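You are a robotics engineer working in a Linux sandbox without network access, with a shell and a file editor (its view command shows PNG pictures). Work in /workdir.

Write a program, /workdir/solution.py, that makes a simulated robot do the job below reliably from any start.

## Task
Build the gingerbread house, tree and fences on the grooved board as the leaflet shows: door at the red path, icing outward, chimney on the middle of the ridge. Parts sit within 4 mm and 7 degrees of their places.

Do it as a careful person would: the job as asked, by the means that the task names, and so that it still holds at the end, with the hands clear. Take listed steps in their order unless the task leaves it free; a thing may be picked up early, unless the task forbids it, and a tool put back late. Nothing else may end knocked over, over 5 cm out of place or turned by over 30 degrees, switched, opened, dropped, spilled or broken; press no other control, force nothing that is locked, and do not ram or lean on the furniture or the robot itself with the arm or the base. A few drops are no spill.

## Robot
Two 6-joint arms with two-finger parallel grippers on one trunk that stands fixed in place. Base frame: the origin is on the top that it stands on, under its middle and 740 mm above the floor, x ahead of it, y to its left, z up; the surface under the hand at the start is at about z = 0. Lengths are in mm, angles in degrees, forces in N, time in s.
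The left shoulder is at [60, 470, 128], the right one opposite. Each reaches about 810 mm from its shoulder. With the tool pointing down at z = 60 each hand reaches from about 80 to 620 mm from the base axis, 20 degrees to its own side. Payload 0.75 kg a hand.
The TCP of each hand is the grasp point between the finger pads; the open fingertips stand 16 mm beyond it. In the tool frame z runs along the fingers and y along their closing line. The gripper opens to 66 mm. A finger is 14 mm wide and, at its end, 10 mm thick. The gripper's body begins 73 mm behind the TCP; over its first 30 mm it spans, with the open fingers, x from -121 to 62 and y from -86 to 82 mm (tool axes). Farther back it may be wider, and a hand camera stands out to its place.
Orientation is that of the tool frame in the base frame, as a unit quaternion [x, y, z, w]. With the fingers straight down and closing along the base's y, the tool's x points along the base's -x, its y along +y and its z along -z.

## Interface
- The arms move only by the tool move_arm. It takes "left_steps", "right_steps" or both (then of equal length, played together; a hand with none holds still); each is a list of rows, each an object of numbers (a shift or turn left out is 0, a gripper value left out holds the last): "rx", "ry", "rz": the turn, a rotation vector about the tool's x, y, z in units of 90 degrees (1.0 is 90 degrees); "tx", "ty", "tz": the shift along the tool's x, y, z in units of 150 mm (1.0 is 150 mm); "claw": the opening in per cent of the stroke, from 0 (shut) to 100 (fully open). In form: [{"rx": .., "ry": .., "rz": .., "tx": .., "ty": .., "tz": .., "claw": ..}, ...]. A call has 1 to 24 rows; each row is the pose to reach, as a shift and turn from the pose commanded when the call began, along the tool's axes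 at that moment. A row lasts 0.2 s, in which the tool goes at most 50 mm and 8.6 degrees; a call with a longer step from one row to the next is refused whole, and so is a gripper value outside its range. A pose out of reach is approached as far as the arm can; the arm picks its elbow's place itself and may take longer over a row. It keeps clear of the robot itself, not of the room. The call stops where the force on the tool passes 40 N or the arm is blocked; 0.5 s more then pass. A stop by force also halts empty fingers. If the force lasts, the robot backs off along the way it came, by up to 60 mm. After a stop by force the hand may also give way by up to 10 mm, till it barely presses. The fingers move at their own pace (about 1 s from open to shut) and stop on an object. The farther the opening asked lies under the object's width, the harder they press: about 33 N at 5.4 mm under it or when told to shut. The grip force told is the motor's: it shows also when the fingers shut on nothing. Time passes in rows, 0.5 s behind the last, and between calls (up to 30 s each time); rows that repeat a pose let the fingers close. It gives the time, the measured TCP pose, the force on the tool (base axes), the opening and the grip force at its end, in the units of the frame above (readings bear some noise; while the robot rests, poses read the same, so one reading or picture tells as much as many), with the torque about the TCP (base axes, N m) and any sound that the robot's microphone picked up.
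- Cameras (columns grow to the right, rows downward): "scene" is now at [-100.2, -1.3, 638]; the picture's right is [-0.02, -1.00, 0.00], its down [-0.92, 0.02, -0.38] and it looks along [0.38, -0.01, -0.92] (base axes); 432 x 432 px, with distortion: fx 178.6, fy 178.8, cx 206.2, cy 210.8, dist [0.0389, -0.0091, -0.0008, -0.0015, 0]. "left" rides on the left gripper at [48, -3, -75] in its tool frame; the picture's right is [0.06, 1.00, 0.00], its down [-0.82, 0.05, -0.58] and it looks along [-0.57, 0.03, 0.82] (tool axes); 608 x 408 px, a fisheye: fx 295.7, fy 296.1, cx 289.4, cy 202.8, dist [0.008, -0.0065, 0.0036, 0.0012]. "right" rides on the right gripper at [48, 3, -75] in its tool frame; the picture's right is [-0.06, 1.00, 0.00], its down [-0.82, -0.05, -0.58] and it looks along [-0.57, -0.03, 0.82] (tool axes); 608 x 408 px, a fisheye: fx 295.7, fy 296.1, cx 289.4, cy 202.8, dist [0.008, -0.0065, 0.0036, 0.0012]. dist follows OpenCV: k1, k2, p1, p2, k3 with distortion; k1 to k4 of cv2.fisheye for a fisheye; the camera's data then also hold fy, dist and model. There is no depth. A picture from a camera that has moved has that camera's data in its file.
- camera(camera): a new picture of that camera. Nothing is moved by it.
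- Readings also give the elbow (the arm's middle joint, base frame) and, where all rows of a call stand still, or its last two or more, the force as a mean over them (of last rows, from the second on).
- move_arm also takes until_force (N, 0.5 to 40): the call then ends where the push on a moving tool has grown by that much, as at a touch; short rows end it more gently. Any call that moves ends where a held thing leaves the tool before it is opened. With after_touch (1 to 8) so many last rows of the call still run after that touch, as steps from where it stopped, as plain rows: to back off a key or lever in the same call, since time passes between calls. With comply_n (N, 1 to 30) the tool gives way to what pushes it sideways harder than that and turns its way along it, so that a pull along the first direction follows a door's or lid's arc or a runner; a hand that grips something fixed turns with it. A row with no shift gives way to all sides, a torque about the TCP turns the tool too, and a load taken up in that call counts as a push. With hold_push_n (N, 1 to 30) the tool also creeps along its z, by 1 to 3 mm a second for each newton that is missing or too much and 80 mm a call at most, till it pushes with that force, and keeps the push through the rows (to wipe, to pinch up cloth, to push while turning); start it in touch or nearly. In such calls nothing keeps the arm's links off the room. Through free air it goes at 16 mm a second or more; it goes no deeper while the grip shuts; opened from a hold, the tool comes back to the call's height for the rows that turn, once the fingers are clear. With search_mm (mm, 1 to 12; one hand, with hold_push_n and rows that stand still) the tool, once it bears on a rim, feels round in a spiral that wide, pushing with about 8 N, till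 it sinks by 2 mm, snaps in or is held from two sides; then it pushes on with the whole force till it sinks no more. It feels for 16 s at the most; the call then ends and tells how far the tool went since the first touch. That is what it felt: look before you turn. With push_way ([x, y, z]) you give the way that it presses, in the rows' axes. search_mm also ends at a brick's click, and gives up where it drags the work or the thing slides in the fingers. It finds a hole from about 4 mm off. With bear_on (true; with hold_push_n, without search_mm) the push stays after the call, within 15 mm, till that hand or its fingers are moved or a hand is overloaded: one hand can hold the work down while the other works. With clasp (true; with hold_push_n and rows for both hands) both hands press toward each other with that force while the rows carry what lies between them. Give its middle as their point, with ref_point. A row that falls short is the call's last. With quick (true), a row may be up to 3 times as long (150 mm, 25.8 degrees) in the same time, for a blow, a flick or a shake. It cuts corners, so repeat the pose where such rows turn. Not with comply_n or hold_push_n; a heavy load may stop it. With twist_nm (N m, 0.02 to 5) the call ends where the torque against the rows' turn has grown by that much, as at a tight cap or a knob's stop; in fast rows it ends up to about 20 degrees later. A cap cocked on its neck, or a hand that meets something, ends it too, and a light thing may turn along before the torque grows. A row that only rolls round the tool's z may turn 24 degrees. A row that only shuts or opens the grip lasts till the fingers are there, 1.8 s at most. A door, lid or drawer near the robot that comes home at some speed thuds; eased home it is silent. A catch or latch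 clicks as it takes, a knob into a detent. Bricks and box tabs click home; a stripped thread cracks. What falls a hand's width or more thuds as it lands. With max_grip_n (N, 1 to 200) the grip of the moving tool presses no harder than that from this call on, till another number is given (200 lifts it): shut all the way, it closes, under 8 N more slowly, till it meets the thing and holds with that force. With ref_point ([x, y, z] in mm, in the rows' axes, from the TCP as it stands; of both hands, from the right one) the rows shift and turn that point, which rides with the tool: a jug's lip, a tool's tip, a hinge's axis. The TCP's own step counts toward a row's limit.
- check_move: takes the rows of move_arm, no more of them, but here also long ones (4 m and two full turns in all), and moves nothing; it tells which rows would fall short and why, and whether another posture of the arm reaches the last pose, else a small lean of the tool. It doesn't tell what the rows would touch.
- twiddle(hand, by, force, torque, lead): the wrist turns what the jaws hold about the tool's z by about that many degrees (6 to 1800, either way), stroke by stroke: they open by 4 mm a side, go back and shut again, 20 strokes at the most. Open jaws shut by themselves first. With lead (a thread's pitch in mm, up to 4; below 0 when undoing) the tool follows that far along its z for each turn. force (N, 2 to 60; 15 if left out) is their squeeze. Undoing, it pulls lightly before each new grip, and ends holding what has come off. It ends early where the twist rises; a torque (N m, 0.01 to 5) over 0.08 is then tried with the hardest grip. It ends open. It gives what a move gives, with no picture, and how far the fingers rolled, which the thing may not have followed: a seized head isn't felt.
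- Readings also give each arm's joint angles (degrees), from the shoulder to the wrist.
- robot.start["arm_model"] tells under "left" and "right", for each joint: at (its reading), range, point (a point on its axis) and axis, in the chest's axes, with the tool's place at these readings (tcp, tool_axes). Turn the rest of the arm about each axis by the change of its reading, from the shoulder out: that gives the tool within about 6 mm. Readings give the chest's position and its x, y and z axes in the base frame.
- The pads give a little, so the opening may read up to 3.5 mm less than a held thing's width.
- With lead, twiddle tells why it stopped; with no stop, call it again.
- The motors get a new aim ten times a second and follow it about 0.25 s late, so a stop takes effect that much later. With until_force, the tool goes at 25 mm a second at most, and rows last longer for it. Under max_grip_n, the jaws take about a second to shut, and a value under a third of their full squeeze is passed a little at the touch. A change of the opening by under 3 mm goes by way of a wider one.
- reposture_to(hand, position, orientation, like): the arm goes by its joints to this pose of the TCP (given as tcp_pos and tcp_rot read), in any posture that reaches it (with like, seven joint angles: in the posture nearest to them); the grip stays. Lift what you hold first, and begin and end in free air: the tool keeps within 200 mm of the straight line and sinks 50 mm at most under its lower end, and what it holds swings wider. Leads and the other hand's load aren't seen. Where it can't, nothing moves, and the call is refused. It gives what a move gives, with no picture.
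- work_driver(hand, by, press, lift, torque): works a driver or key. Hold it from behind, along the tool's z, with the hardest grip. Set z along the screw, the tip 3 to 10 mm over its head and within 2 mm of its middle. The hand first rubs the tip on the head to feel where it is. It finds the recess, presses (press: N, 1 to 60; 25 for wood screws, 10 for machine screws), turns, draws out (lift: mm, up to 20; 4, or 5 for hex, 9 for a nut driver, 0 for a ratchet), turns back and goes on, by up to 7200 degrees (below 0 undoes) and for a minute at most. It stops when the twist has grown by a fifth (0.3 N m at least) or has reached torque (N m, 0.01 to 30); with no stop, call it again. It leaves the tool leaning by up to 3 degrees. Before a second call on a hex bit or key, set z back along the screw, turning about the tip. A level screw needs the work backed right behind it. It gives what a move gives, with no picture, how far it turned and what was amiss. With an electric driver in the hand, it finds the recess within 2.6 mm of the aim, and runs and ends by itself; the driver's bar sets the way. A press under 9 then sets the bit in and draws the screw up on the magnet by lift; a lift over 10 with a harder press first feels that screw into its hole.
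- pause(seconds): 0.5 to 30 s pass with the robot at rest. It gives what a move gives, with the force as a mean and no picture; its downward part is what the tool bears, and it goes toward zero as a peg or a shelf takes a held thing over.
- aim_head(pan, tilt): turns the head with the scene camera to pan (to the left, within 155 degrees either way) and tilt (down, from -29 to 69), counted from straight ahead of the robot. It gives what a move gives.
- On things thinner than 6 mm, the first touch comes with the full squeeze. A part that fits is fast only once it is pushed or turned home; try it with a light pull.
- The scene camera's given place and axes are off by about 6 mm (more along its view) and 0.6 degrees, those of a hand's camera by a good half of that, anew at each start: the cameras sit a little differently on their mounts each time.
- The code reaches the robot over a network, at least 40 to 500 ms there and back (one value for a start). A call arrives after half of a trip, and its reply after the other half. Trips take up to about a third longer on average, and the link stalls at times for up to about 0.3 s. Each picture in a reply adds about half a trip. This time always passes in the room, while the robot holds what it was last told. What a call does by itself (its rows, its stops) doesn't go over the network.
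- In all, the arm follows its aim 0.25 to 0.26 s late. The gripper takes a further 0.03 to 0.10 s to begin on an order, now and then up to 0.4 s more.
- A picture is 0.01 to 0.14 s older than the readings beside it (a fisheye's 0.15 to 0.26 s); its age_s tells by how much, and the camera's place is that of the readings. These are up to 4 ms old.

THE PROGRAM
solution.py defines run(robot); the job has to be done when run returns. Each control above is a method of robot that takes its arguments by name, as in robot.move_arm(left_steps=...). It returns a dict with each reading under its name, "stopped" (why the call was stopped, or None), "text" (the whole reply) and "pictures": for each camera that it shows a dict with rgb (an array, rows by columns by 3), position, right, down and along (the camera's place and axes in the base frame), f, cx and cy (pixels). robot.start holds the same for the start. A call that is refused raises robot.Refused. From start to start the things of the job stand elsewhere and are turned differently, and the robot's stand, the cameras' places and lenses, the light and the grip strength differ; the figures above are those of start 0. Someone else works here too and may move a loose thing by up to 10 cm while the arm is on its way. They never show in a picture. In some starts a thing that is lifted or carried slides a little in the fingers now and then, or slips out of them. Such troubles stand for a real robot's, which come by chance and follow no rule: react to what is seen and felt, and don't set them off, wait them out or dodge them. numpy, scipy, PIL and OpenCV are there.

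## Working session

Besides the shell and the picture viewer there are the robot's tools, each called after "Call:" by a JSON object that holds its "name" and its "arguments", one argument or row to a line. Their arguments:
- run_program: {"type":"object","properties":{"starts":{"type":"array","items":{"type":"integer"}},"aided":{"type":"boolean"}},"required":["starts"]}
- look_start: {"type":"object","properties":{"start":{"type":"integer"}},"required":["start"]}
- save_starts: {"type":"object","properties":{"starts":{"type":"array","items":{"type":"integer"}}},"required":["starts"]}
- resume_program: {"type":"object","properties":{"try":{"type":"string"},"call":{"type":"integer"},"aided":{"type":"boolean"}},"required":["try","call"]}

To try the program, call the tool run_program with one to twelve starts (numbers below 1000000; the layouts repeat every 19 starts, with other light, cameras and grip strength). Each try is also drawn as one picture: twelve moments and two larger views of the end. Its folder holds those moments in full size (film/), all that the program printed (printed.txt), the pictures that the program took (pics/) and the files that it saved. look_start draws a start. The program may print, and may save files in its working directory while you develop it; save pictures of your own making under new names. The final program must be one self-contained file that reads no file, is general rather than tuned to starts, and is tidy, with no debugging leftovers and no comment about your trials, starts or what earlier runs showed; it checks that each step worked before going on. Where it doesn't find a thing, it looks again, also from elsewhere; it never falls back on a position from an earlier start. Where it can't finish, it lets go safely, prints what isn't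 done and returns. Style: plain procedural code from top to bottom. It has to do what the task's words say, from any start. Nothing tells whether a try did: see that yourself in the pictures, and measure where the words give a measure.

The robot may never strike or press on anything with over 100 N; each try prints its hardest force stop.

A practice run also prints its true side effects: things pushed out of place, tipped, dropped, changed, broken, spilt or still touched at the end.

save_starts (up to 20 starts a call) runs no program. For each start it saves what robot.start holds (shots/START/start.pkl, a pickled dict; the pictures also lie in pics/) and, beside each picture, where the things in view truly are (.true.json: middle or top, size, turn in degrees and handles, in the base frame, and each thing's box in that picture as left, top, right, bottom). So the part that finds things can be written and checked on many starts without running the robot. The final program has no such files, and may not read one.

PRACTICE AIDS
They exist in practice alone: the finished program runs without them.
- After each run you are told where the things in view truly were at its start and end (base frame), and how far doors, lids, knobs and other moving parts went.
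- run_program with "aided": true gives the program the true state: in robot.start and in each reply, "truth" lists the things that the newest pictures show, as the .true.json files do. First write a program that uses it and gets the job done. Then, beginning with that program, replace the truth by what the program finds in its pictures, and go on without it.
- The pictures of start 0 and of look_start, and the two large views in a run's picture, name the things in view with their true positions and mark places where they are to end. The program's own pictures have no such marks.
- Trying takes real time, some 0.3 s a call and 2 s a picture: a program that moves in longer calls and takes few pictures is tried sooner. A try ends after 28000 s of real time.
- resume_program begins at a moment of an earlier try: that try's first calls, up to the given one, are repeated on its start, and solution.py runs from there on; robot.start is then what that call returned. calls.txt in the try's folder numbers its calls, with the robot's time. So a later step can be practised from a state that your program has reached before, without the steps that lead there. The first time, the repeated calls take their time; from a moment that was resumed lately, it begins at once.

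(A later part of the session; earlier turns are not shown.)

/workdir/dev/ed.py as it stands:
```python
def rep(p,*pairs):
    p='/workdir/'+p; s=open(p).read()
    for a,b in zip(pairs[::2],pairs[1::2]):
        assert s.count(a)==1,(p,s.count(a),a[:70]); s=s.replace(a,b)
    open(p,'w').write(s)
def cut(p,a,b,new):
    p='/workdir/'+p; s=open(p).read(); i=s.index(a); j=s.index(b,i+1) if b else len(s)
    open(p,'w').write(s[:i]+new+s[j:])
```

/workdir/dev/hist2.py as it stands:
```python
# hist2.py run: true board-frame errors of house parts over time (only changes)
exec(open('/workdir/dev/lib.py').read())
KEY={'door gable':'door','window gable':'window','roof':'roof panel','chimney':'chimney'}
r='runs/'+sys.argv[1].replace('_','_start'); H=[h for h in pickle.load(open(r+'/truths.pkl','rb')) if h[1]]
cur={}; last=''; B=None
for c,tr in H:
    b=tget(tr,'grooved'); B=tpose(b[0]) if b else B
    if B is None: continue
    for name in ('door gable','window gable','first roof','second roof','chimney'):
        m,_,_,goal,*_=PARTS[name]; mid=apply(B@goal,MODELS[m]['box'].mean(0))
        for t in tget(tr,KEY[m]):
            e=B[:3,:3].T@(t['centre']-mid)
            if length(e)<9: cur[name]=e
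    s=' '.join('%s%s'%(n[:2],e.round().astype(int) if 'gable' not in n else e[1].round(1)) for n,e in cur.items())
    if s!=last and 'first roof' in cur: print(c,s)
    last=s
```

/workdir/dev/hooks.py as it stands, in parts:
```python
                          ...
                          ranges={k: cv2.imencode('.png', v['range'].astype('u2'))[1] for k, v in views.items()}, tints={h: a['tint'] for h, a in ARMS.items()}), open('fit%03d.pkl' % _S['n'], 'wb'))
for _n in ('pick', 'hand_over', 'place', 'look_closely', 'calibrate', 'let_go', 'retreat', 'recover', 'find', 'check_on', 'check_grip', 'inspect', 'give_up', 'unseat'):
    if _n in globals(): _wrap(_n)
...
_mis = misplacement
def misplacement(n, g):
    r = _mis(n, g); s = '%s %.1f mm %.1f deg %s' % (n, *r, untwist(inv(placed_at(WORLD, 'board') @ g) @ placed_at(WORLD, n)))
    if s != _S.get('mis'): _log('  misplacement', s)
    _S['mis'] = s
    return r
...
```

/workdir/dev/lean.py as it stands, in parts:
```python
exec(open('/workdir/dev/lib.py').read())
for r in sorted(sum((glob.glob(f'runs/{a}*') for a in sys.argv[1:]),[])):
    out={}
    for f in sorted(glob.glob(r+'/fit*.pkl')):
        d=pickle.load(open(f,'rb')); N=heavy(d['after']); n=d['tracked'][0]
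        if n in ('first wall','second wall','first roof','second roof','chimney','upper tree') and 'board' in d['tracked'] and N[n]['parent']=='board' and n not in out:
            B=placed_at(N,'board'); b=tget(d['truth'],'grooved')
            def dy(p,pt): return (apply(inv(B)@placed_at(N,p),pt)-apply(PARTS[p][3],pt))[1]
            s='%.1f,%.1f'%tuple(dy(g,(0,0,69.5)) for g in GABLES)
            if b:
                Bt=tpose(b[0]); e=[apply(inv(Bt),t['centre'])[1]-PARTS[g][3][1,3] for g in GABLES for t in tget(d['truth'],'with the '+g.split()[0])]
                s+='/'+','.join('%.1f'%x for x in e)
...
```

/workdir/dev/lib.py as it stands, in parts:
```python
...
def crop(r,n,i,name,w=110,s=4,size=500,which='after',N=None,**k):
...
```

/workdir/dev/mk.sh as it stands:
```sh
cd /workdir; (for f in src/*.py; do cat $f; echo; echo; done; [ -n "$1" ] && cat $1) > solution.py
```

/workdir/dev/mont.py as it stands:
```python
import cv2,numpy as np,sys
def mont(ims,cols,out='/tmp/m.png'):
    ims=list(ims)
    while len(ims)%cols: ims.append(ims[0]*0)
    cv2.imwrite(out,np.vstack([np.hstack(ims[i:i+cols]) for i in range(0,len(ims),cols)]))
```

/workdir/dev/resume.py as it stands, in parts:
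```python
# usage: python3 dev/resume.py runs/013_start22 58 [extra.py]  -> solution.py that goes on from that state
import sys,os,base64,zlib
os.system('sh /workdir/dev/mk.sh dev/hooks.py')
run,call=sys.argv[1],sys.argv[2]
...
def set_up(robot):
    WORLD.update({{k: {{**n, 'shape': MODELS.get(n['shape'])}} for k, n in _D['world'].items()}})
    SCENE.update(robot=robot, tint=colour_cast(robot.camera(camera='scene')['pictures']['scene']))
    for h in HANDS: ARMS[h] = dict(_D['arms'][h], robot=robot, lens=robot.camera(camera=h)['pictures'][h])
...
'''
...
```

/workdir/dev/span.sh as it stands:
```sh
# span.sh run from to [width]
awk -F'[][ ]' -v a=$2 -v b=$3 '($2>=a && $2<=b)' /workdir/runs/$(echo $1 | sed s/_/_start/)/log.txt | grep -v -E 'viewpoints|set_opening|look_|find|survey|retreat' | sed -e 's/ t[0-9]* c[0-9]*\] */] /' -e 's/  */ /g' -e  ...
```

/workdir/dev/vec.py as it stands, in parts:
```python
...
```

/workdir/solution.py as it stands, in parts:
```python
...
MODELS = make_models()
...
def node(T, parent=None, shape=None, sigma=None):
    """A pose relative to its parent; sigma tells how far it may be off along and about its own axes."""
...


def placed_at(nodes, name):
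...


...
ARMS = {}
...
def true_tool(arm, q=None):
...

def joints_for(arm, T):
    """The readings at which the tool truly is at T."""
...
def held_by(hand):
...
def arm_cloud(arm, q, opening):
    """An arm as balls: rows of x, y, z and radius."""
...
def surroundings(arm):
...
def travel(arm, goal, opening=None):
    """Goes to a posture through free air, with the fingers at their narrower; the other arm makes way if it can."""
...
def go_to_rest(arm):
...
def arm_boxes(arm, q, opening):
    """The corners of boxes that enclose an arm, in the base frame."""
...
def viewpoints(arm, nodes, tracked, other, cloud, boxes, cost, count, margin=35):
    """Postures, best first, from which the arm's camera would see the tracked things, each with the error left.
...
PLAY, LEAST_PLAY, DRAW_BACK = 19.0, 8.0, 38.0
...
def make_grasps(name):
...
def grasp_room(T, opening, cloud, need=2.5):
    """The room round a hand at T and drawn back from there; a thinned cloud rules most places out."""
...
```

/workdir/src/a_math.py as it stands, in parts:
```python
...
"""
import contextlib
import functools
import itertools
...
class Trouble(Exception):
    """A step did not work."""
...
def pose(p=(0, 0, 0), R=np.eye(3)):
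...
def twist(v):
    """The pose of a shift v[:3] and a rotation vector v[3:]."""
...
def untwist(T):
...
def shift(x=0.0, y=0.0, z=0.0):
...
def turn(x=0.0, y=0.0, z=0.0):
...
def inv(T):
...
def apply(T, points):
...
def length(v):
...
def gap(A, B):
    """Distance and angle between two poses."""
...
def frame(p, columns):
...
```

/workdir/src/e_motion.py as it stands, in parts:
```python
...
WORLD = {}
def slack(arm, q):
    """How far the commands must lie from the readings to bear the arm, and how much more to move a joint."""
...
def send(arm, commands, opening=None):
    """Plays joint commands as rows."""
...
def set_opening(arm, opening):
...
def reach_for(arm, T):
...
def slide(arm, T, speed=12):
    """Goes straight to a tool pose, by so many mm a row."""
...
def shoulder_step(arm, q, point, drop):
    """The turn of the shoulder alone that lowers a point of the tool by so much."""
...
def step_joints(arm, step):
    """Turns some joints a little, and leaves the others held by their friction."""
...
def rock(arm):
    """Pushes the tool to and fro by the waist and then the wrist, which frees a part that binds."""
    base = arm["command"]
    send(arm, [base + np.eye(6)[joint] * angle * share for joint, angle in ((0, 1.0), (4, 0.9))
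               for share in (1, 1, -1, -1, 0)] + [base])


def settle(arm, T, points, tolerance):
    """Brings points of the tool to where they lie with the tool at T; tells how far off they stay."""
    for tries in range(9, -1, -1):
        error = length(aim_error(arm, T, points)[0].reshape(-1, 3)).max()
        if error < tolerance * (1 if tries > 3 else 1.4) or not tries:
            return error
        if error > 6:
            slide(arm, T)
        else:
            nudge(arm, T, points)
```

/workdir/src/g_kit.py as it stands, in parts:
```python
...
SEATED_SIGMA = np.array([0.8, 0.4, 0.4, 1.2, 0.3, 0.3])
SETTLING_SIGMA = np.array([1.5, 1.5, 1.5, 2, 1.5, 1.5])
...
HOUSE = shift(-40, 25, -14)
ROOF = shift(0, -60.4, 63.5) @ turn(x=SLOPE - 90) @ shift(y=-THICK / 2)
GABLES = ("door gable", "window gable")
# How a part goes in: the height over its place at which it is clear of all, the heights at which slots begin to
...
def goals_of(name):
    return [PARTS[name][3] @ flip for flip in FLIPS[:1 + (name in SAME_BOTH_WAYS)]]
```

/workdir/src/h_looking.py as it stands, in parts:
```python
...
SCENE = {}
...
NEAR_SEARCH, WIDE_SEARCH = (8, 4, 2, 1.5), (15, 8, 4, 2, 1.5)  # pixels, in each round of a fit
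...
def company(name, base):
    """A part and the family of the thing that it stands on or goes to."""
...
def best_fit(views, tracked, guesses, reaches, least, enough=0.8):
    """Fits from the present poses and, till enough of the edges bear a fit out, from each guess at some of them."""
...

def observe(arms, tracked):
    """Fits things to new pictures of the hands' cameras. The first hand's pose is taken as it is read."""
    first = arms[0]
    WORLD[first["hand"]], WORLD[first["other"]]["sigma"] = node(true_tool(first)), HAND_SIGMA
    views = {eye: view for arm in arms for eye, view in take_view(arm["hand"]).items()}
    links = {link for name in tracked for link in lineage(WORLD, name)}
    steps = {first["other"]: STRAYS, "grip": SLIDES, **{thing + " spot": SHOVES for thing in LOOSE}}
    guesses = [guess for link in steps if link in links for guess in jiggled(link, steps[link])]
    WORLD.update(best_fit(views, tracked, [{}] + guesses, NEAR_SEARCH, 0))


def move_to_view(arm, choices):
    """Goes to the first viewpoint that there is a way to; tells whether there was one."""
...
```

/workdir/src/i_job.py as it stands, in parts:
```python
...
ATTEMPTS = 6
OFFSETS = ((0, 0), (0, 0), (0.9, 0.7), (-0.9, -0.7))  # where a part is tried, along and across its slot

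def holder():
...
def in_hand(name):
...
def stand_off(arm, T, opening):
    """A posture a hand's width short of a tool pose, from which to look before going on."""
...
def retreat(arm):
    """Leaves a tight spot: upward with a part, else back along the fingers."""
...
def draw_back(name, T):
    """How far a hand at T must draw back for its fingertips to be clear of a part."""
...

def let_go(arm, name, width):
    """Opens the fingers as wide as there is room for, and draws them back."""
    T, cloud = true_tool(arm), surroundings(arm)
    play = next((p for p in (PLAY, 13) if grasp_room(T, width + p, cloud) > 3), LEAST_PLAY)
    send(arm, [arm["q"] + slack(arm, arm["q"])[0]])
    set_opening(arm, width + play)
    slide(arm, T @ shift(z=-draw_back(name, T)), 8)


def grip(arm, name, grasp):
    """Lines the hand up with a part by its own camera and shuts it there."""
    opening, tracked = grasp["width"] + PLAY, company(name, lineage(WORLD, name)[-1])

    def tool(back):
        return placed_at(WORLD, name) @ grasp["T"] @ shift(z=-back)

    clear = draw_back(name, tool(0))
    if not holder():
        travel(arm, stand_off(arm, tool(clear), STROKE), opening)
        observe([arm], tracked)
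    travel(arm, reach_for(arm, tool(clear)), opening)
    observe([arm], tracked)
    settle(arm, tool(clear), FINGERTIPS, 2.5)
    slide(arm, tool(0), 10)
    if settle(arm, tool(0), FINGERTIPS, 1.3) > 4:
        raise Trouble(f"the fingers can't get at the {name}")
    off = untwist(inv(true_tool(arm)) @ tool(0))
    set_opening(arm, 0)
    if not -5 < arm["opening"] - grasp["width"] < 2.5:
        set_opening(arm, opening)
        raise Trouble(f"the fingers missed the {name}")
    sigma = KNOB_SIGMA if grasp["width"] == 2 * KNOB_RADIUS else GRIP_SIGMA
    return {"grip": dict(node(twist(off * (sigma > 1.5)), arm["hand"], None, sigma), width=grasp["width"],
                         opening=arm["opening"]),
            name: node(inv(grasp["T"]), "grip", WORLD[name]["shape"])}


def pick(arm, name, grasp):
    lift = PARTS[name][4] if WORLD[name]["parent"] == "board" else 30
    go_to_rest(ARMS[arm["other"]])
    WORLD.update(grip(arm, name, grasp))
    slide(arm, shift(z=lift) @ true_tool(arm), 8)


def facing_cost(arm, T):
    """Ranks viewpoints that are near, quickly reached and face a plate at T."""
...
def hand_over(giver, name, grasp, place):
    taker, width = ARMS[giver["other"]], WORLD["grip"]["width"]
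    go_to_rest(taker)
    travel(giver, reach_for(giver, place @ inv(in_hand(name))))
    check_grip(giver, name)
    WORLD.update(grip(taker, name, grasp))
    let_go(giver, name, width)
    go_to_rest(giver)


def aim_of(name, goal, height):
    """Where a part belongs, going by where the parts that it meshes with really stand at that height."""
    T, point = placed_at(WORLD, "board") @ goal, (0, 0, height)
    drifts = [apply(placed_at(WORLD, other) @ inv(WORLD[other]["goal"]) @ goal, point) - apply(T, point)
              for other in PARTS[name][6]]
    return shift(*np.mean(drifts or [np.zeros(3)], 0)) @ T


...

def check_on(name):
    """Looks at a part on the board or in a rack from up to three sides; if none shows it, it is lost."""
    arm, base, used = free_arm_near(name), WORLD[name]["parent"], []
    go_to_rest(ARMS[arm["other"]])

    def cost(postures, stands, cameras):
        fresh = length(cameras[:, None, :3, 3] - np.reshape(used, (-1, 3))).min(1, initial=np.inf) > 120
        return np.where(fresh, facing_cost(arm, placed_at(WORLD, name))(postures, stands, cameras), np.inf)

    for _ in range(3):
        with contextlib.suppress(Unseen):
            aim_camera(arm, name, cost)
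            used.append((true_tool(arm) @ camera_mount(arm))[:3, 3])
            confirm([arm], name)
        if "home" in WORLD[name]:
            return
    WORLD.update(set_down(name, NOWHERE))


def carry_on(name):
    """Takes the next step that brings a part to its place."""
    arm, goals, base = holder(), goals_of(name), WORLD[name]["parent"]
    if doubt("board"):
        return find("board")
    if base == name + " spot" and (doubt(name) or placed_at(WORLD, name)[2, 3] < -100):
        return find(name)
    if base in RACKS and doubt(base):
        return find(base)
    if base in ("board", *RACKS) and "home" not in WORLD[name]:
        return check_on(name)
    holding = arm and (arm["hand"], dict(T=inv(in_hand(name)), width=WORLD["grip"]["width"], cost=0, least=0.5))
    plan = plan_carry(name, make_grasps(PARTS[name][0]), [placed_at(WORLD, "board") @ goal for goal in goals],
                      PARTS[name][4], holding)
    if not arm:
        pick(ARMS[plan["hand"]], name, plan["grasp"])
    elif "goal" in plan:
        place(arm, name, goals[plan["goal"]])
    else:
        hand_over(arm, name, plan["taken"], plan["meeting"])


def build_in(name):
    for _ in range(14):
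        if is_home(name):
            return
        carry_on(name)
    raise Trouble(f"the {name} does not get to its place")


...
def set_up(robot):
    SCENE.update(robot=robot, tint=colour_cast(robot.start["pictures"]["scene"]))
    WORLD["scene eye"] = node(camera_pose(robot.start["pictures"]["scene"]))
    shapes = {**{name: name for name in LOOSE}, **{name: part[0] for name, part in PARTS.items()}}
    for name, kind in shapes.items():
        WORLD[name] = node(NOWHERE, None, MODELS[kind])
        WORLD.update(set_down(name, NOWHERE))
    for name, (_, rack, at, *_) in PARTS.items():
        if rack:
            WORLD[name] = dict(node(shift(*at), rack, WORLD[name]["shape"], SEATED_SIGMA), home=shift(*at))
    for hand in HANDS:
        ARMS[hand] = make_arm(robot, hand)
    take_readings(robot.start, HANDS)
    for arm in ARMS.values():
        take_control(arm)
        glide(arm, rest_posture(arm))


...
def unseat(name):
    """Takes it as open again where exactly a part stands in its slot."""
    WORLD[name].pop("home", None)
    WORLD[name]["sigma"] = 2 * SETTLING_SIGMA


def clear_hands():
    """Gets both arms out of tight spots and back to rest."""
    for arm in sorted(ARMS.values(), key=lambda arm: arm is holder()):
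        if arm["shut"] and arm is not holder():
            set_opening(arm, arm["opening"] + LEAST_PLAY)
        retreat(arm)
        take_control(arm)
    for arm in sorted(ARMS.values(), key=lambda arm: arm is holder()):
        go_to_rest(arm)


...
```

```bash
cd /workdir; cp -r src /tmp/src_before_ctx7; python3 - <<'E'
exec(open('dev/ed.py').read())
rep('src/a_math.py',"import contextlib\n","import collections\nimport contextlib\n")
cut('src/g_kit.py','GABLES = ','RACKS = ','''GABLES, WALLS, ROOFS = ("door gable", "window gable"), ("first wall", "second wall"), ("first roof", "second roof")
# How a part goes in: the height over its place at which it is clear of all, the heights at which it has to hit
# slots, the parts that guide it, and how far toward its back it is aimed.
INTO_GROOVE = (34, (14,), (), 0)
INTO_GABLES = (96, (71, 41.5), GABLES, 0.6)
INTO_TREE = (78, (56.2,), ("lower tree",), 0)
LAID_ON = (36, (0,), GABLES, 0)
CAUGHT = 38  # lower than this over its place, a part is held by the slots of those that guide it
# In the leaflet's order: the model, the rack and the place in it, the place on the board, and what comes on top.
Part = collections.namedtuple("Part", "model rack slot goal cover clear entries guides bias")
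PARTS = {name: Part(*row) for name, *row in (
    ("door gable", "door gable", "wall rack", (0, 28, -12), HOUSE @ shift(y=-45), WALLS, *INTO_GROOVE),
    ("window gable", "window gable", "wall rack", (0, 84, -12), HOUSE @ turn(z=180) @ shift(y=-45), WALLS, *INTO_GROOVE),
    ("first wall", "wall", "wall rack", (0, -28, -12), HOUSE @ turn(z=-90) @ shift(0, -42, 14), ROOFS, *INTO_GABLES),
    ("second wall", "wall", "wall rack", (0, -84, -12), HOUSE @ turn(z=90) @ shift(0, -42, 14), ROOFS, *INTO_GABLES),
    ("first roof", "roof", "roof rack", (-28, 26, -12), HOUSE @ turn(z=-90) @ ROOF, ("chimney",), *LAID_ON),
    ("second roof", "roof", "roof rack", (-28, 88, -12), HOUSE @ turn(z=90) @ ROOF, ("chimney",), *LAID_ON),
    ("chimney", "chimney", None, None, HOUSE @ shift(z=129.4), (), *LAID_ON),
    ("lower tree", "lower tree", "roof rack", (-50, -34, -12), shift(92, 35, -14), ("upper tree",), *INTO_GROOVE),
    ("upper tree", "upper tree", "roof rack", (50, -34, -8), shift(92, 35) @ turn(z=90), (), *INTO_TREE),
    ("first fence", "fence", "roof rack", (-50, -84, -12), shift(-100, -76, -14), (), *INTO_GROOVE),
    ("second fence", "fence", "roof rack", (50, -84, -12), shift(20, -76, -14), (), *INTO_GROOVE))}
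''')
rep('src/g_kit.py',"PARTS[name][3] @ flip","PARTS[name].goal @ flip")
rep('src/e_motion.py',"for share in (1, 1, -1, -1, 0)] + [base])","for share in (1, 1, -1, -1, 0.5, 0)] + [base])",
'''def settle(arm, T, points, tolerance):''','''def settle(arm, T, points, tolerance, most=9):''',"for tries in range(9, -1, -1):","for tries in range(most, -1, -1):")
rep('src/h_looking.py','''def observe(arms, tracked):
    """Fits things to new pictures of the hands' cameras. The first hand's pose is taken as it is read."""''',
'''def observe(arms, tracked, rivals=()):
    """Fits things to new pictures of the hands' cameras. The first hand's pose is taken as it is read.

    Rivals are guesses that are as likely as the present poses.
    """''',
"WORLD.update(best_fit(views, tracked, [{}] + guesses, NEAR_SEARCH, 0))",
"WORLD.update(best_fit(views, tracked, rivals or [{}] + guesses, NEAR_SEARCH, 0, np.inf if rivals else 0.8))")
p='src/i_job.py'
rep(p,"OFFSETS = ((0, 0), (0, 0), (0.9, 0.7), (-0.9, -0.7))  # where a part is tried, along and across its slot",
"OFFSETS = ((0, 0), (0, 0.3), (0.9, 0.9), (-0.9, -0.7))  # where a part is tried, along and across its slot\nRELEASES = collections.Counter()")
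cut(p,'def let_go(','def grip(','''def play_at(arm, T, width):
    """By how much the fingers have room to open at a tool pose."""
    cloud = surroundings(arm)
    return next((play for play in (PLAY, 13) if grasp_room(T, width + play, cloud) > 3), LEAST_PLAY)


def let_go(arm, name, width):
    """Opens the fingers as wide as there is room for, and draws them back."""
    T = true_tool(arm)
    send(arm, [arm["q"] + slack(arm, arm["q"])[0]])
    set_opening(arm, width + play_at(arm, T, width))
    slide(arm, T @ shift(z=-draw_back(name, T)), 8)


''')
rep(p,"def grip(arm, name, grasp):","def grip(arm, name, grasp, play=PLAY):",'opening, tracked = grasp["width"] + PLAY,','opening, tracked = grasp["width"] + play,',
"lift = PARTS[name][4] if","lift = PARTS[name].clear if",
'''    let_go(giver, name, width)
    go_to_rest(giver)''','''    let_go(giver, name, width)
    retreat(giver)
    go_to_rest(giver)''')
cut(p,'def aim_of(','def check_on(','''def aim_of(name, goal, height=0):
    """Where a part belongs, going by where its guides really stand at that height, or else at its middle."""
    board = placed_at(WORLD, "board")
    point = apply(goal, (0, 0, height or WORLD[name]["shape"]["box"][:, 2].mean()))
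    drifts = [apply(WORLD[guide]["T"] @ inv(PARTS[guide].goal), point) - point
              for guide in PARTS[name].guides if WORLD[guide]["parent"] == "board"]
    return board @ shift(*np.mean(drifts or [np.zeros(3)], 0).clip(-2, 2)) @ goal


def nearest_goal(name):
    return min(goals_of(name), key=lambda goal: gap(placed_at(WORLD, "board") @ goal, placed_at(WORLD, name))[1])


def offset_of(name):
    """How a part is shifted and turned against its place."""
    return untwist(inv(aim_of(name, nearest_goal(name))) @ placed_at(WORLD, name))


def misplacement(name):
    """By how many mm a part's middle and by how many degrees it is off its place."""
    middle = shift(*WORLD[name]["shape"]["box"].mean(0))
    return gap(middle, twist(offset_of(name)) @ middle)


def is_caught(name):
    """Whether a part is so deep in the slots of others that it stays there, and would drag them along if lifted."""
    off = offset_of(name)
    return PARTS[name].entries[-1] > CAUGHT > off[2] and length(off[:2]) < 10 and length(off[3:]) < 15


def watch_place(arm, name, goal):
    """Brings the other hand's camera to where it sees the part go in; gives the arms that can look."""
    other, part, width = ARMS[arm["other"]], PARTS[name], WORLD["grip"]["width"]
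    heights = (0, min(part.entries[-1], 28) + 8, part.clear)
    tools = [shift(z=height) @ aim_of(name, goal) @ inv(in_hand(name)) for height in heights]
    postures = [joints_for(arm, T) for T in tools + [tools[0] @ shift(z=-DRAW_BACK)]]
    points = np.vstack([apply(T @ in_hand(name), WORLD[name]["shape"]["points"]) for T in tools])
    cloud = np.vstack([surroundings(other), np.insert(points, 3, 0, 1), *(arm_cloud(arm, q, width) for q in postures)])
    nodes, boxes = {**WORLD, arm["hand"]: node(tools[1])}, arm_boxes(arm, postures[1], width)
    for margin in (35, 22):
        if move_to_view(other, viewpoints(other, nodes, company(name, "board"), "board", cloud, boxes,
                                          facing_cost(other, aim_of(name, goal)), 14, margin)):
            return [arm, other]
    go_to_rest(other)
    return [arm]


def foot(name):
    """Two points on a held part's lower edge, in the tool's frame."""
    (x0, _, z0), (x1, _, _) = WORLD[name]["shape"]["box"]
    return apply(in_hand(name), [(0.8 * x0, 0, z0), (0.8 * x1, 0, z0)])


def sink(arm, name, T, level, rocks, by_shoulder):
    """Lowers the tool in short steps to a level over T, rocking it where it binds; tells whether it got there."""
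    def height():
        return true_tool(arm)[2, 3] - T[2, 3]

    while height() > level + 1.2 and rocks >= 0:
        start = height()
        drop = min(7, start - level + 2)
        if by_shoulder:
            step_joints(arm, shoulder_step(arm, arm["q"], foot(name).mean(0), drop))
        else:
            slide(arm, shift(z=start - drop) @ T, 4)
        if start - height() < 0.4 * drop:
            rocks -= 1
            if rocks >= 0:
                rock(arm)
    return height() < level + 1.2


def enter(arms, name, goal, entry, offset):
    """Lines a part up just over a height and takes it past there by the shoulder alone, which goes truest."""
    arm, part = arms[0], PARTS[name]

    def tool():
        aside = shift(offset[0], offset[1] + part.bias)
        return shift(z=entry) @ aim_of(name, goal, entry) @ aside @ inv(in_hand(name))

    def over():
        q = reach_for(arm, tool())
        return true_tool(arm, q + shoulder_step(arm, q, foot(name).mean(0), -5.5 if entry else -8))

    if entry == part.entries[0]:
        for _ in range(3):
            before = over()
            settle(arm, before, foot(name), 1.5)
            observe(arms, company(name, "board"))
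            if length(apply(over(), foot(name)) - apply(before, foot(name))).max() < 2.5:
                break
        settle(arm, over(), foot(name), 0.8)
    else:  # between other parts, nudges soon make it bind: only a few, and only across the slots
        slide(arm, over())
        observe(arms, company(name, "board"))
        now = true_tool(arm) @ in_hand(name)
        across = twist(untwist(inv(now) @ over() @ in_hand(name)) * (0, 1, 0, 0, 0, 1))
        settle(arm, now @ across @ inv(in_hand(name)), foot(name), 0.8, 3)
    return sink(arm, name, tool(), -4.5 if entry else 0, 2 if entry else 0, True) or not entry


def insert(arms, name, goal, tolerance):
    """Brings a part from over its place down into it; tells whether it is to be let go there."""
    arm, part = arms[0], PARTS[name]

    def tool(height):
        return shift(z=height) @ aim_of(name, goal) @ inv(in_hand(name))

    settle(arm, tool(part.clear), foot(name), 2.5)
    if all(any(enter(arms, name, goal, entry, offset) for offset in OFFSETS) for entry in part.entries):
        if part.entries[-1]:
            sink(arm, name, tool(0), 0, 2, False)
        observe(arms, company(name, "board"))
        distance, angle = misplacement(name)
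        if is_caught(name) or distance < tolerance and angle < 4:
            return True
    slide(arm, shift(z=tool(part.clear)[2, 3] - true_tool(arm)[2, 3]) @ true_tool(arm), 8)
    observe(arms, company(name, "board"))
    return False


def leave(arm, name):
    """Lets a part go on the board, and notes how it was held."""
    T, grasp = inv(placed_at(WORLD, "board")) @ placed_at(WORLD, name), dict(T=inv(in_hand(name)))
    grasp["width"] = WORLD.pop("grip")["width"]
    WORLD[name] = dict(node(T, "board", WORLD[name]["shape"], SETTLING_SIGMA), hand=arm["hand"], grasp=grasp)
    RELEASES[name] += 1
    let_go(arm, name, grasp["width"])


def confirm(arms, name):
    """Looks how a part has come to rest on the board or in its rack; one let go too high in slots may have sunk."""
    off = offset_of(name)
    shares = np.arange(0, off[2] - 2.5, 5) / off[2] if is_caught(name) else []
    sunk = [{name: dict(WORLD[name], T=WORLD[name]["T"] @ inv(twist(off)) @ twist(off * share))} for share in shares]
    observe(arms, company(name, WORLD[name]["parent"]), sunk)
    if WORLD[name]["matched"] >= 15:
        distance, angle = misplacement(name)
        WORLD[name].update(home=WORLD[name]["T"], sigma=SEATED_SIGMA,
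                           done=distance < min(2.5 + 0.3 * RELEASES[name], 3.8) and angle < 5)


def place(arm, name, goal):
    """Takes a held part over its place, puts it in and lets go."""
    def tool():
        return shift(z=PARTS[name].clear) @ aim_of(name, goal) @ inv(in_hand(name))

    go_to_rest(ARMS[arm["other"]])
    travel(arm, stand_off(arm, tool(), arm["opening"]))
    arms = watch_place(arm, name, goal)
    observe(arms, company(name, "board"))
    travel(arm, reach_for(arm, tool()))
    observe(arms, company(name, "board"))
    tolerances = (2.8,) * 3 if PARTS[name].entries[-1] else (1.6, 2, 2.4, 2.8)  # what is laid on stays as it is laid
    if not any(insert(arms, name, goal, tolerance) for tolerance in tolerances):
        raise Trouble(f"the {name} does not go into its place")
    leave(arm, name)
    confirm(arms[::-1], name)


def press_home(name):
    """Takes hold again of a part that sticks in its slots, and works it down from there."""
    arm, grasp, goal = ARMS[WORLD[name]["hand"]], WORLD[name]["grasp"], nearest_goal(name)
    WORLD.update(grip(arm, name, grasp, play_at(arm, placed_at(WORLD, name) @ grasp["T"], grasp["width"])))
    arms = watch_place(arm, name, goal)
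    observe(arms, company(name, "board"))
    T = aim_of(name, goal) @ inv(in_hand(name))
    slide(arm, shift(z=offset_of(name)[2] + 2) @ T)
    sink(arm, name, T, 0, 2, False)
    observe(arms, company(name, "board"))
    leave(arm, name)
    confirm(arms[::-1], name)


def is_home(name):
    return WORLD[name].get("done", False)


def is_covered(name):
    return any(WORLD[other]["parent"] == "board" for other in PARTS[name].cover)


''')
rep(p,'''        return check_on(name)
''','''        return check_on(name)
    if base == "board" and is_caught(name):
        return press_home(name)
''','''make_grasps(PARTS[name][0]), [placed_at(WORLD, "board") @ goal for goal in goals],
                      PARTS[name][4], holding)''','''make_grasps(PARTS[name].model), [placed_at(WORLD, "board") @ goal for goal in goals],
                      PARTS[name].clear, holding)''',
'''        if is_home(name):
            return
''','''        if is_home(name) or "home" in WORLD[name] and is_covered(name):
            return
''',"{name: part[0] for name, part in PARTS.items()}","{name: part.model for name, part in PARTS.items()}",
'''    for name, (_, rack, at, *_) in PARTS.items():
        if rack:
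            WORLD[name] = dict(node(shift(*at), rack, WORLD[name]["shape"], SEATED_SIGMA), home=shift(*at))''',
'''    for name, part in PARTS.items():
        if part.rack:
            WORLD[name] = dict(node(shift(*part.slot), part.rack, MODELS[part.model], SEATED_SIGMA), home=shift(*part.slot))''',
'''    WORLD[name]["sigma"] = 2 * SETTLING_SIGMA''','''    WORLD[name].update(sigma=2 * SETTLING_SIGMA, done=False)''',
'''    """Gets both arms out of tight spots and back to rest."""
''','''    """Gets both arms out of tight spots and back to rest; a part that is caught in its slots stays there."""
    for name in filter(is_caught, held_by("grip")):
        leave(holder(), name)
''')
rep('dev/hooks.py',"""def misplacement(n, g):
    r = _mis(n, g); s = '%s %.1f mm %.1f deg %s' % (n, *r, untwist(inv(placed_at(WORLD, 'board') @ g) @ placed_at(WORLD, n)))""",
"""def misplacement(n):
    r = _mis(n); s = '%s %.1f mm %.1f deg %s drift %s' % (n, *r, offset_of(n), untwist(inv(placed_at(WORLD, 'board') @ nearest_goal(n)) @ aim_of(n, nearest_goal(n)))[:3])""",
"'give_up', 'unseat')","'give_up', 'unseat', 'press_home')")
E
grep -n 'PARTS\[[a-z]*\]\[' src/*.py dev/*.py | head; sh dev/mk.sh dev/hooks.py; python3 -c "exec(open('solution.py').read())"; rm -f log.txt; cat dev/fake.py | head -60
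```

```text
dev/lean.py:8:            def dy(p,pt): return (apply(inv(B)@placed_at(N,p),pt)-apply(PARTS[p][3],pt))[1]
dev/lean.py:11:                Bt=tpose(b[0]); e=[apply(inv(Bt),t['centre'])[1]-PARTS[g][3][1,3] for g in GABLES for t in tget(d['truth'],'with the '+g.split()[0])]
class FR: pass
def chimney_pose(t):
    c=np.array(t['centre'],float)
    if t['tilt']<10: return shift(c[0],c[1],0)@turn(z=t['yaw'])
    st=LOOSE['chimney'][0][1 if c[2]<15 else 2]
    return shift(c[0],c[1])@turn(z=t['yaw'])@shift(*-apply(st,(0,0,26.5))[:2])@st
def setup(s):
    r=FR(); r.start=pickle.load(open(f'/workdir/shots/{s}/start.pkl','rb')); WORLD.clear()
    for h in HANDS: ARMS[h]=make_arm(r,h)
    take_readings(r.start,HANDS)
    for h,a in ARMS.items(): a['q']=rest_posture(a); WORLD[h]=node(true_tool(a)); a['sightings']=[0,0,0]
    tr=truth(s)
    for n in ('board','roof rack','wall rack'): WORLD[n]=node(tpose(tget(tr,n)[0]),None,MODELS[n],LOOSE_SIGMA)
    WORLD['leaflet']=node(tpose(tget(tr,'leaflet')[0],0),None,MODELS['leaflet']); WORLD['leaflet']['doubt']=12
    for n,(m,rack,at,*_) in PARTS.items():
        if rack: WORLD[n]=node(shift(*at),rack,MODELS[m],SEATED_SIGMA)
    c=tget(tr,'chimney') or tget(json.load(open(f'/workdir/shots/{s}/pics/000_right.true.json'))['things'],'chimney')
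    WORLD['chimney']=node(chimney_pose(c[0]),None,MODELS['chimney'],LOOSE_SIGMA)
    return r
```

```bash
cd /workdir; python3 - <<'E'
exec(open('dev/ed.py').read())
rep('dev/resume.py',"    SCENE.update(robot=robot, tint","    for n in WORLD.values():\n        if 'goal' in n and 'home' in n: n['done'] = True\n    SCENE.update(robot=robot, tint")
E
cat > dev/x_press.py <<'E'
_sink = sink
def sink(arm, name, T, level, rocks, by_shoulder):
    if name == 'second wall' and not by_shoulder and not _S.get('skipped'):
        _S['skipped'] = 1; slide(arm, shift(z=24) @ T, 4); return False
    return _sink(arm, name, T, level, rocks, by_shoulder)
_confirm = confirm
def confirm(arms, name):
    _confirm(arms, name)
    if name == 'second wall' and RELEASES[name] == 1: WORLD[name]['done'] = False
_bi = build_in
def build_in(name):
    if name == 'lower tree': raise SystemError('stop')
    return _bi(name)
ATTEMPTS = 2
E
python3 dev/resume.py runs/017_start45 287 dev/x_press.py
```

```text
(no output)
```

Call:
{"name": "resume_program", "arguments": {
  "try": "017_start45",
  "call": 287,
  "aided": true
}}

```text
start 45: the program ran to its end; ended at 1210 s after 325 calls; force stops 0; side effects: none; picture: runs/022_start45/film.png
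truly, at the start (base frame, mm): grooved white board middle [277.0, -52.0, 10.0], turned 91.0 degrees; gingerbread gable with the door middle [330.0, 265.0, 76.0], turned -79.0 degrees; gingerbread gable with the window middle [385.0, 276.0, 76.0], turned -79.0 degrees; gingerbread side wall middle [220.0, 243.0, 34.0], turned -79.0 degrees; gingerbread roof panel middle [349.0, -300.0, 53.0], turned -89.0 degrees; gingerbread fence middle [248.0, -279.0, 31.0], turned -89.0 degrees; gingerbread side wall middle [275.0, 254.0, 34.0], turned -79.0 degrees; gingerbread roof panel middle [411.0, -299.0, 53.0], turned -89.0 degrees; gingerbread fence middle [249.0, -379.0, 31.0], turned -89.0 degrees; lower half of the tree middle [298.0, -278.0, 41.0], turned -89.0 degrees; upper half of the tree middle [299.0, -378.0, 53.0], turned -89.0 degrees; gingerbread chimney middle [388.0, -463.0, 27.0], turned -21.0 degrees; wall rack middle [303.0, 259.0, 9.0], turned -79.0 degrees; green staff t-shirt middle [557.0, 93.0, 44.0]; roof rack middle [333.0, -328.0, 9.0], turned -89.0 degrees; gingerbread house leaflet middle [581.0, -294.0, 133.0], turned -86.0 degrees
truly, at the end (base frame, mm): grooved white board middle [277.0, -52.0, 10.0], turned 91.0 degrees; gingerbread gable with the door middle [297.0, -92.0, 76.0], turned 91.0 degrees; gingerbread gable with the window middle [207.0, -94.0, 76.0], turned -89.0 degrees; gingerbread side wall middle [252.0, -51.0, 48.0], turned -179.0 degrees; gingerbread roof panel middle [254.0, -134.0, 114.0], turned 1.0 degrees; gingerbread fence middle [248.0, -279.0, 31.0], turned -89.0 degrees; gingerbread side wall middle [253.0, -135.0, 48.0], turned 1.0 degrees; gingerbread roof panel middle [252.0, -52.0, 114.0], turned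 -179.0 degrees; gingerbread fence middle [249.0, -379.0, 31.0], turned -89.0 degrees; lower half of the tree middle [298.0, -278.0, 41.0], turned -89.0 degrees; upper half of the tree middle [299.0, -378.0, 53.0], turned -89.0 degrees; gingerbread chimney middle [251.0, -93.0, 162.0], turned 91.0 degrees; roof rack middle [332.0, -328.0, 9.0], turned -89.0 degrees; green staff t-shirt middle [557.0, 93.0, 44.0]; wall rack middle [302.0, 259.0, 9.0], turned -79.0 degrees; gingerbread house leaflet middle [581.0, -294.0, 133.0], turned -86.0 degrees
CRASH SystemError('stop')
```

```bash
cd /workdir; sh dev/span.sh 022_45 300 700 150 | sed -E 's/OK x([0-9]+) [lr+]* /x\1 /' | grep -v -E 'plan_carry|watch_place' | head -90; python3 dev/vec.py 022
```

```text
[300] place left second wall
[305] fit#3 x1 sewa 88/88 bo 281/292 doga 155/166 wiga 84/92 fiwa 97/120 |   grip[ 2. 0.2 -2.2 -0. -0.2 0. ]
[308] fit#4 x1 sewa 111/113 bo 211/221 doga 103/109 wiga 104/111 fiwa 76/98 |   grip[-0.4 0.2 -0.3 -0.3 0.4 -0.2]
[309] settle 1.1 in 1
[311] fit#5 x1 sewa 79/86 bo 206/217 doga 86/88 wiga 80/85 fiwa 66/84 |   grip[-0.2 0.1 0.1 -0.2 0.1 -0.1]
[312] settle 0.6 in 1
[314] sink left second wall -> True [ 0.8 -1.2 -11.6 -0.8 -0.7 0.1] rocks 0
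[317] fit#6 x1 sewa 89/91 bo 168/180 doga 64/65 wiga 69/75 fiwa 71/92 |   grip[-0.1 0.2 0.2 -1.7 -0.2 0.1]
[320] settle 2.0 in 3
[322] sink left second wall -> True [-3.3 -1.7 -8. -1.5 -0.4 0. ] rocks 0
[325] fit#7 x1 sewa 80/87 bo 143/148 doga 64/66 wiga 56/61 fiwa 65/67 |   grip[-0.1 0.1 0.2 -1.1 -0.2 0.1]
[325] misplacement second wall 27.7 mm 0.9 deg [-2.6 -1.7 27.6 -0.8 0.4 -0.2] drift [-0.2 -0.1 -0.4]
[325] let_go left second wall
[330] fit#8 x7 sewa 97/118 bo 172/187 doga 79/86 wiga 76/76 fiwa 79/81 |  second wall[ 0.3 -1.2 -1.5 -2.3 0.1 -0.1] 
[330] misplacement second wall 26.4 mm 3.2 deg [-2.8 -2.9 26.3 -3.1 0.5 -0.3] drift [ 0.3 -0.1 -0.6]
[330] press_home second wall
[332] fit#9 x6 sewa 27/57 bo 129/136 doga 40/54 wiga 27/29 fiwa 70/74 |  second wall[-0.2 0.1 0. -0.5 -0. 0.1]
[334] fit#10 x1 sewa 28/31 bo 79/86 doga 16/21 wiga 18/18 fiwa 37/37 |  second wall[-0. 0. 0. -0. -0. 0.2]
[341] fit#11 x1 sewa 34/45 bo 124/129 doga 54/57 wiga 80/91 fiwa 23/31 |   grip[-0.2 0.1 -2.4 0.1 1.2 0.1]
[347] sink left second wall -> False [-1. 0.5 23.6 0.4 0.2 0.2] rocks 2
[349] fit#12 x1 sewa 32/33 bo 130/136 doga 57/61 wiga 101/107 fiwa 20/30 |   grip[-1.4 -0.1 1.5 -0.1 -0.3 -0.1]
[349] let_go left second wall
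[354] fit#13 x5 sewa 38/38 bo 171/181 doga 78/82 wiga 135/142 fiwa 38/44 |  second wall[ 2.1 -0.1 -20. -0.4 -1.4 -0.3] 
[354] misplacement second wall 1.0 mm 0.9 deg [-0.4 -0.4 -0.3 0.3 -0.9 -0.2] drift [-0.4 0.1 -0.4]
[354] pick right first roof
[359] fit#14 x1 firo 85/89 rora 58/58 sero 47/48 lotr 0/0 uptr 21/22 fife 0/0 sefe 0/0 | roof rack spot[-1.3 -0.2 0.4 -0.5 0. -0.2] first roof[ 0
[362] fit#15 x1 firo 26/30 rora 46/46 sero 27/28 lotr 53/65 uptr 63/86 fife 0/0 sefe 0/0 | roof rack spot[ 0.1 0.3 0.5 -0.4 -0.2 0.1] first roof[
[364] settle 0.7 in 1
[366] place right first roof
[373] fit#16 x1 firo 192/201 bo 150/156 doga 95/118 wiga 115/117 fiwa 0/1 sewa 18/40 |   grip[-1.1 0.2 -0.5 -0.3 -0.5 0.4]
[376] fit#17 x1 firo 130/138 bo 169/176 doga 95/117 wiga 103/115 fiwa 0/0 sewa 19/40 |   grip[-0.2 0.1 -0.1 0. 0.2 0.1]
[377] settle 1.5 in 1
[379] fit#18 x1 firo 74/75 bo 178/189 doga 64/77 wiga 68/74 fiwa 1/1 sewa 17/39 |   grip[-0.1 -0. 0.1 -0. 0.1 0. ]
[381] settle 0.8 in 2
[382] sink right first roof -> True [ 0.8 -0.3 0.7 -0.2 -0.3 -0.2] rocks 0
[384] fit#19 x1 firo 71/73 bo 178/190 doga 65/76 wiga 63/67 fiwa 1/1 sewa 17/39 |   grip[ 0. -0.2 -0. -0.2 0. -0.1]
[384] misplacement first roof 1.3 mm 0.3 deg [ 0.9 -0.6 1. -0.1 -0.3 -0.1] drift [-0.1 0.1 -0.3]
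[384] let_go right first roof
[389] fit#20 x1 firo 48/54 bo 206/221 doga 82/94 wiga 72/88 fiwa 1/1 sewa 45/66 |  first roof[ 0.2 1.2 -0.4 0.2 0.4 0.3] 
[389] misplacement first roof 1.3 mm 0.2 deg [0.8 0.8 0.7 0.1 0.1 0.2] drift [ 0.3 -0.1 -0.4]
[389] pick right second roof
[394] fit#21 x1 sero 111/116 rora 44/44 lotr 0/0 uptr 0/0 fife 0/0 sefe 0/0 | roof rack spot[-0.4 -0.8 0.6 -0.4 0.1 -0.1] second roof[-0.1 0.1 -0
[397] fit#22 x1 sero 43/46 rora 59/60 lotr 0/0 uptr 0/0 fife 0/0 sefe 0/0 | roof rack spot[-0.2 0.6 1. -0.3 0.2 -0.2] second roof[-0.2 0.2 -0.3 0
[400] place right second roof
[405] fit#23 x1 sero 148/150 bo 173/198 doga 22/26 wiga 29/29 fiwa 0/0 sewa 52/52 firo 72/77 |   grip[-2.2 0.5 -0.8 -0.9 4.1 1.1]
[408] fit#24 x1 sero 144/147 bo 157/165 doga 12/13 wiga 15/15 fiwa 0/0 sewa 60/63 firo 0/0 |   grip[-0.2 -0.1 0.1 -0.1 0.2 0. ]
[409] settle 0.5 in 1
[411] fit#25 x1 sero 137/140 bo 141/164 doga 11/13 wiga 13/13 fiwa 0/0 sewa 45/45 firo 0/0 |   grip[ 0.5 0.3 0.4 0.2 -0.6 0.1]
[416] settle 0.5 in 5
[418] sink right second roof -> True [-1.9 -0.8 0.4 0.2 0.1 0. ] rocks 0
[420] fit#26 x1 sero 120/123 bo 142/164 doga 14/14 wiga 14/14 fiwa 0/0 sewa 40/40 firo 13/13 |   grip[ 0.2 -0. 0. 0.2 -0.2 0. ]
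[420] misplacement second roof 1.6 mm 0.5 deg [-1.4 -0.4 0.4 0.5 -0. -0.1] drift [-0.6 0.3 -0.5]
[423] fit#27 x1 sero 145/146 bo 143/160 doga 12/13 wiga 16/16 fiwa 0/0 sewa 62/62 firo 0/0 |   grip[-0.6 -0.1 -0.5 -0. 0.8 -0. ]
[424] settle 1.0 in 1
[426] fit#28 x1 sero 135/138 bo 143/162 doga 13/13 wiga 13/13 fiwa 0/0 sewa 47/47 firo 0/0 |   grip[ 0.4 0.2 0.3 0.1 -0.5 0.1]
[430] settle 0.6 in 4
[432] sink right second roof -> True [-0.6 -0.6 0.6 0.1 0.1 0.3] rocks 0
[434] fit#29 x1 sero 122/124 bo 151/160 doga 14/14 wiga 14/14 fiwa 0/0 sewa 35/43 firo 10/10 |   grip[-0.2 -0.4 -0.1 -0.3 0.3 -0.1]
[434] misplacement second roof 0.8 mm 0.7 deg [-0.3 -0.6 0.6 -0.1 0.5 0.5] drift [-0.6 0.4 -0.5]
[434] let_go right second roof
[439] fit#30 x1 sero 100/103 bo 150/173 doga 14/16 wiga 15/16 fiwa 0/0 sewa 43/43 firo 29/29 |  second roof[ 0.1 0.9 -0.1 0.6 -0.4 -0.7] 
[439] misplacement second roof 0.9 mm 0.5 deg [-0.5 0.7 0.7 0.5 0.1 -0.1] drift [-0.4 0. -0.8]
[446] fit#31 x3 ch 119/131 | chimney spot[-0.5 -3.1 0.3 0.1 -0.1 3.5]
[448] fit#32 x1 ch 56/65 | chimney spot[-0. -0.1 1.8 -0.1 -0.1 0.1]
[448] pick right chimney
[451] fit#33 x1 ch 56/65 | chimney spot[ 0.3 0.3 1.1 -0. -0. -0. ]
[453] fit#34 x1 ch 60/65 | chimney spot[ 0.1 -0. 0.8 -0.1 -0.1 -0.1]
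[456] place right chimney
[462] fit#35 x1 ch 73/80 bo 174/195 doga 17/18 wiga 32/34 fiwa 0/0 sewa 17/19 firo 108/112 sero 73/116 |   grip[-0.2 0.5 -0.7 0.3 -0.5 0.2]
[465] fit#36 x1 ch 42/50 bo 134/151 doga 13/14 wiga 25/25 fiwa 0/0 sewa 16/19 firo 88/91 sero 29/33 |   grip[-0.2 -0. 0.2 0.1 -0.3 -0. ]
[466] settle 1.0 in 1
[468] fit#37 x1 ch 24/29 bo 108/124 doga 14/14 wiga 25/26 fiwa 0/0 sewa 17/19 firo 84/89 sero 25/29 |   grip[-1.5 0. 1.6 -0. -2.3 -0. ]
[469] settle 0.8 in 1
[471] fit#38 x1 ch 26/31 bo 115/130 doga 13/13 wiga 24/25 fiwa 0/0 sewa 15/19 firo 89/93 sero 22/23 |   grip[-0.1 -0.1 0.1 -0. -0.3 -0. ]
[474] settle 0.7 in 3
[476] sink right chimney -> True [-2.8 -1.6 -0.5 0.2 2.4 -0.1] rocks 0
[478] fit#39 x1 ch 25/25 bo 108/121 doga 12/14 wiga 24/25 fiwa 0/0 sewa 15/19 firo 87/90 sero 20/22 |   grip[-0.2 0. 0.1 -0. -0.7 -0. ]
[478] misplacement chimney 2.8 mm 3.1 deg [-3.4 -1.8 -0.1 0.2 3.1 -0.1] drift [-0.2 0.4 -0.5]
[481] fit#40 x1 ch 43/57 bo 135/153 doga 14/15 wiga 24/25 fiwa 0/0 sewa 16/19 firo 89/92 sero 36/36 |   grip[ 1.2 0. -1.4 0.2 1.9 -0. ]
[482] settle 0.8 in 1
[484] fit#41 x1 ch 24/29 bo 114/128 doga 13/15 wiga 25/26 fiwa 0/0 sewa 15/19 firo 87/91 sero 25/26 |   grip[-0.8 0. 1. -0. -1.3 -0. ]
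[485] settle 1.3 in 1
[487] fit#42 x1 ch 23/28 bo 115/132 doga 17/18 wiga 24/25 fiwa 0/0 sewa 15/19 firo 90/93 sero 21/22 |   grip[ 0.1 -0. -0.2 -0. 0.1 -0. ]
[493] settle 0.8 in 6
[495] sink right chimney -> True [-3.1 -3.6 -0.7 0.4 1. -0.2] rocks 0
[497] fit#43 x1 ch 24/24 bo 107/117 doga 13/13 wiga 24/26 fiwa 0/0 sewa 16/19 firo 86/89 sero 24/24 |   grip[-0.4 0. 0.3 0. -1. -0. ]
[497] misplacement chimney 5.3 mm 2.0 deg [-4.2 -3.8 -1. 0.4 2. -0.1] drift [-0.2 0.4 -0.6]
[500] fit#44 x1 ch 43/55 bo 129/146 doga 17/17 wiga 25/25 fiwa 0/0 sewa 16/19 firo 89/91 sero 36/36 |   grip[ 0.7 0.1 -0.7 -0. 1.3 -0.1]
[501] settle 0.5 in 1
[503] settle 1.1 in 2
022_start45
   first  true [ 0.6 -0.6  0.1] est [0.8 0.8 0.7 0.1 0.1 0.2] drift [ 0. n 2
   second true [-0.   0.3  0.8] est [-0.5  0.7  0.7  0.5  0.1 -0.1] drif n 3
   chimne true [-0.5  1.7  0.3] est [-1.6 -1.3  0.4  0.3  1.1 -0. ] drif n 9
```

```bash
cd /workdir; sh dev/span.sh 022_45 503 700 120 | grep -E 'sink|mispl|let_go'; rm -f /tmp/m.png; python3 - <<'E'
exec(open('/workdir/dev/lib.py').read())
r='runs/022_start45'
mont([crop(r,n,i,'chimney',w=70 if i else 130,s=5,size=460) for i in (0,1) for n in (36,37,39)],3)
E
```

```text
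[513] sink right chimney -> True [-2.6 -2.8 -0.1 0.8 0.8 -0.3] rocks 0
[515] misplacement chimney 4.5 mm 1.8 deg [-3.5 -3.3 -0.1 0.7 1.6 -0.4] drift [-0.2 0.5 -0.6]
[527] sink right chimney -> True [-3. -1.3 -0.7 0.6 0.8 0.1] rocks 0
[529] misplacement chimney 4.1 mm 2.3 deg [-4.2 -2.2 -1.1 0.6 2.2 0. ] drift [-0.1 0.2 -0.6]
[565] sink right chimney -> True [-2.2 -1.3 -0.1 0.1 1.7 -0.3] rocks 0
[567] misplacement chimney 2.8 mm 2.4 deg [-2.9 -2.1 0. 0.2 2.4 -0.3] drift [-0.1 0.3 -0.6]
[578] sink right chimney -> True [-2.6 -1.3 -0.2 0.3 1.5 0. ] rocks 0
[580] misplacement chimney 3.3 mm 3.0 deg [-4. -1.9 -0.6 0.3 3. -0.1] drift [-0.1 0.2 -0.5]
[591] sink right chimney -> True [-3. -1.7 -0.9 -0. 1. 0.1] rocks 0
[593] misplacement chimney 3.7 mm 2.5 deg [-4.2 -1.7 -1.3 -0.3 2.4 0. ] drift [ 0. -0.9 -0.3]
[605] sink right chimney -> True [-1.5 -1. 1.1 0. 0.9 0. ] rocks 0
[607] misplacement chimney 1.7 mm 1.9 deg [-2.2 -0.6 0.7 0.1 1.9 0. ] drift [ 0.1 -0.8 -0.3]
[607] let_go right chimney
[612] misplacement chimney 1.9 mm 1.1 deg [-1.6 -1.3 0.4 0.3 1.1 -0. ] drift [ 0.3 -0.3 -0.3]
```

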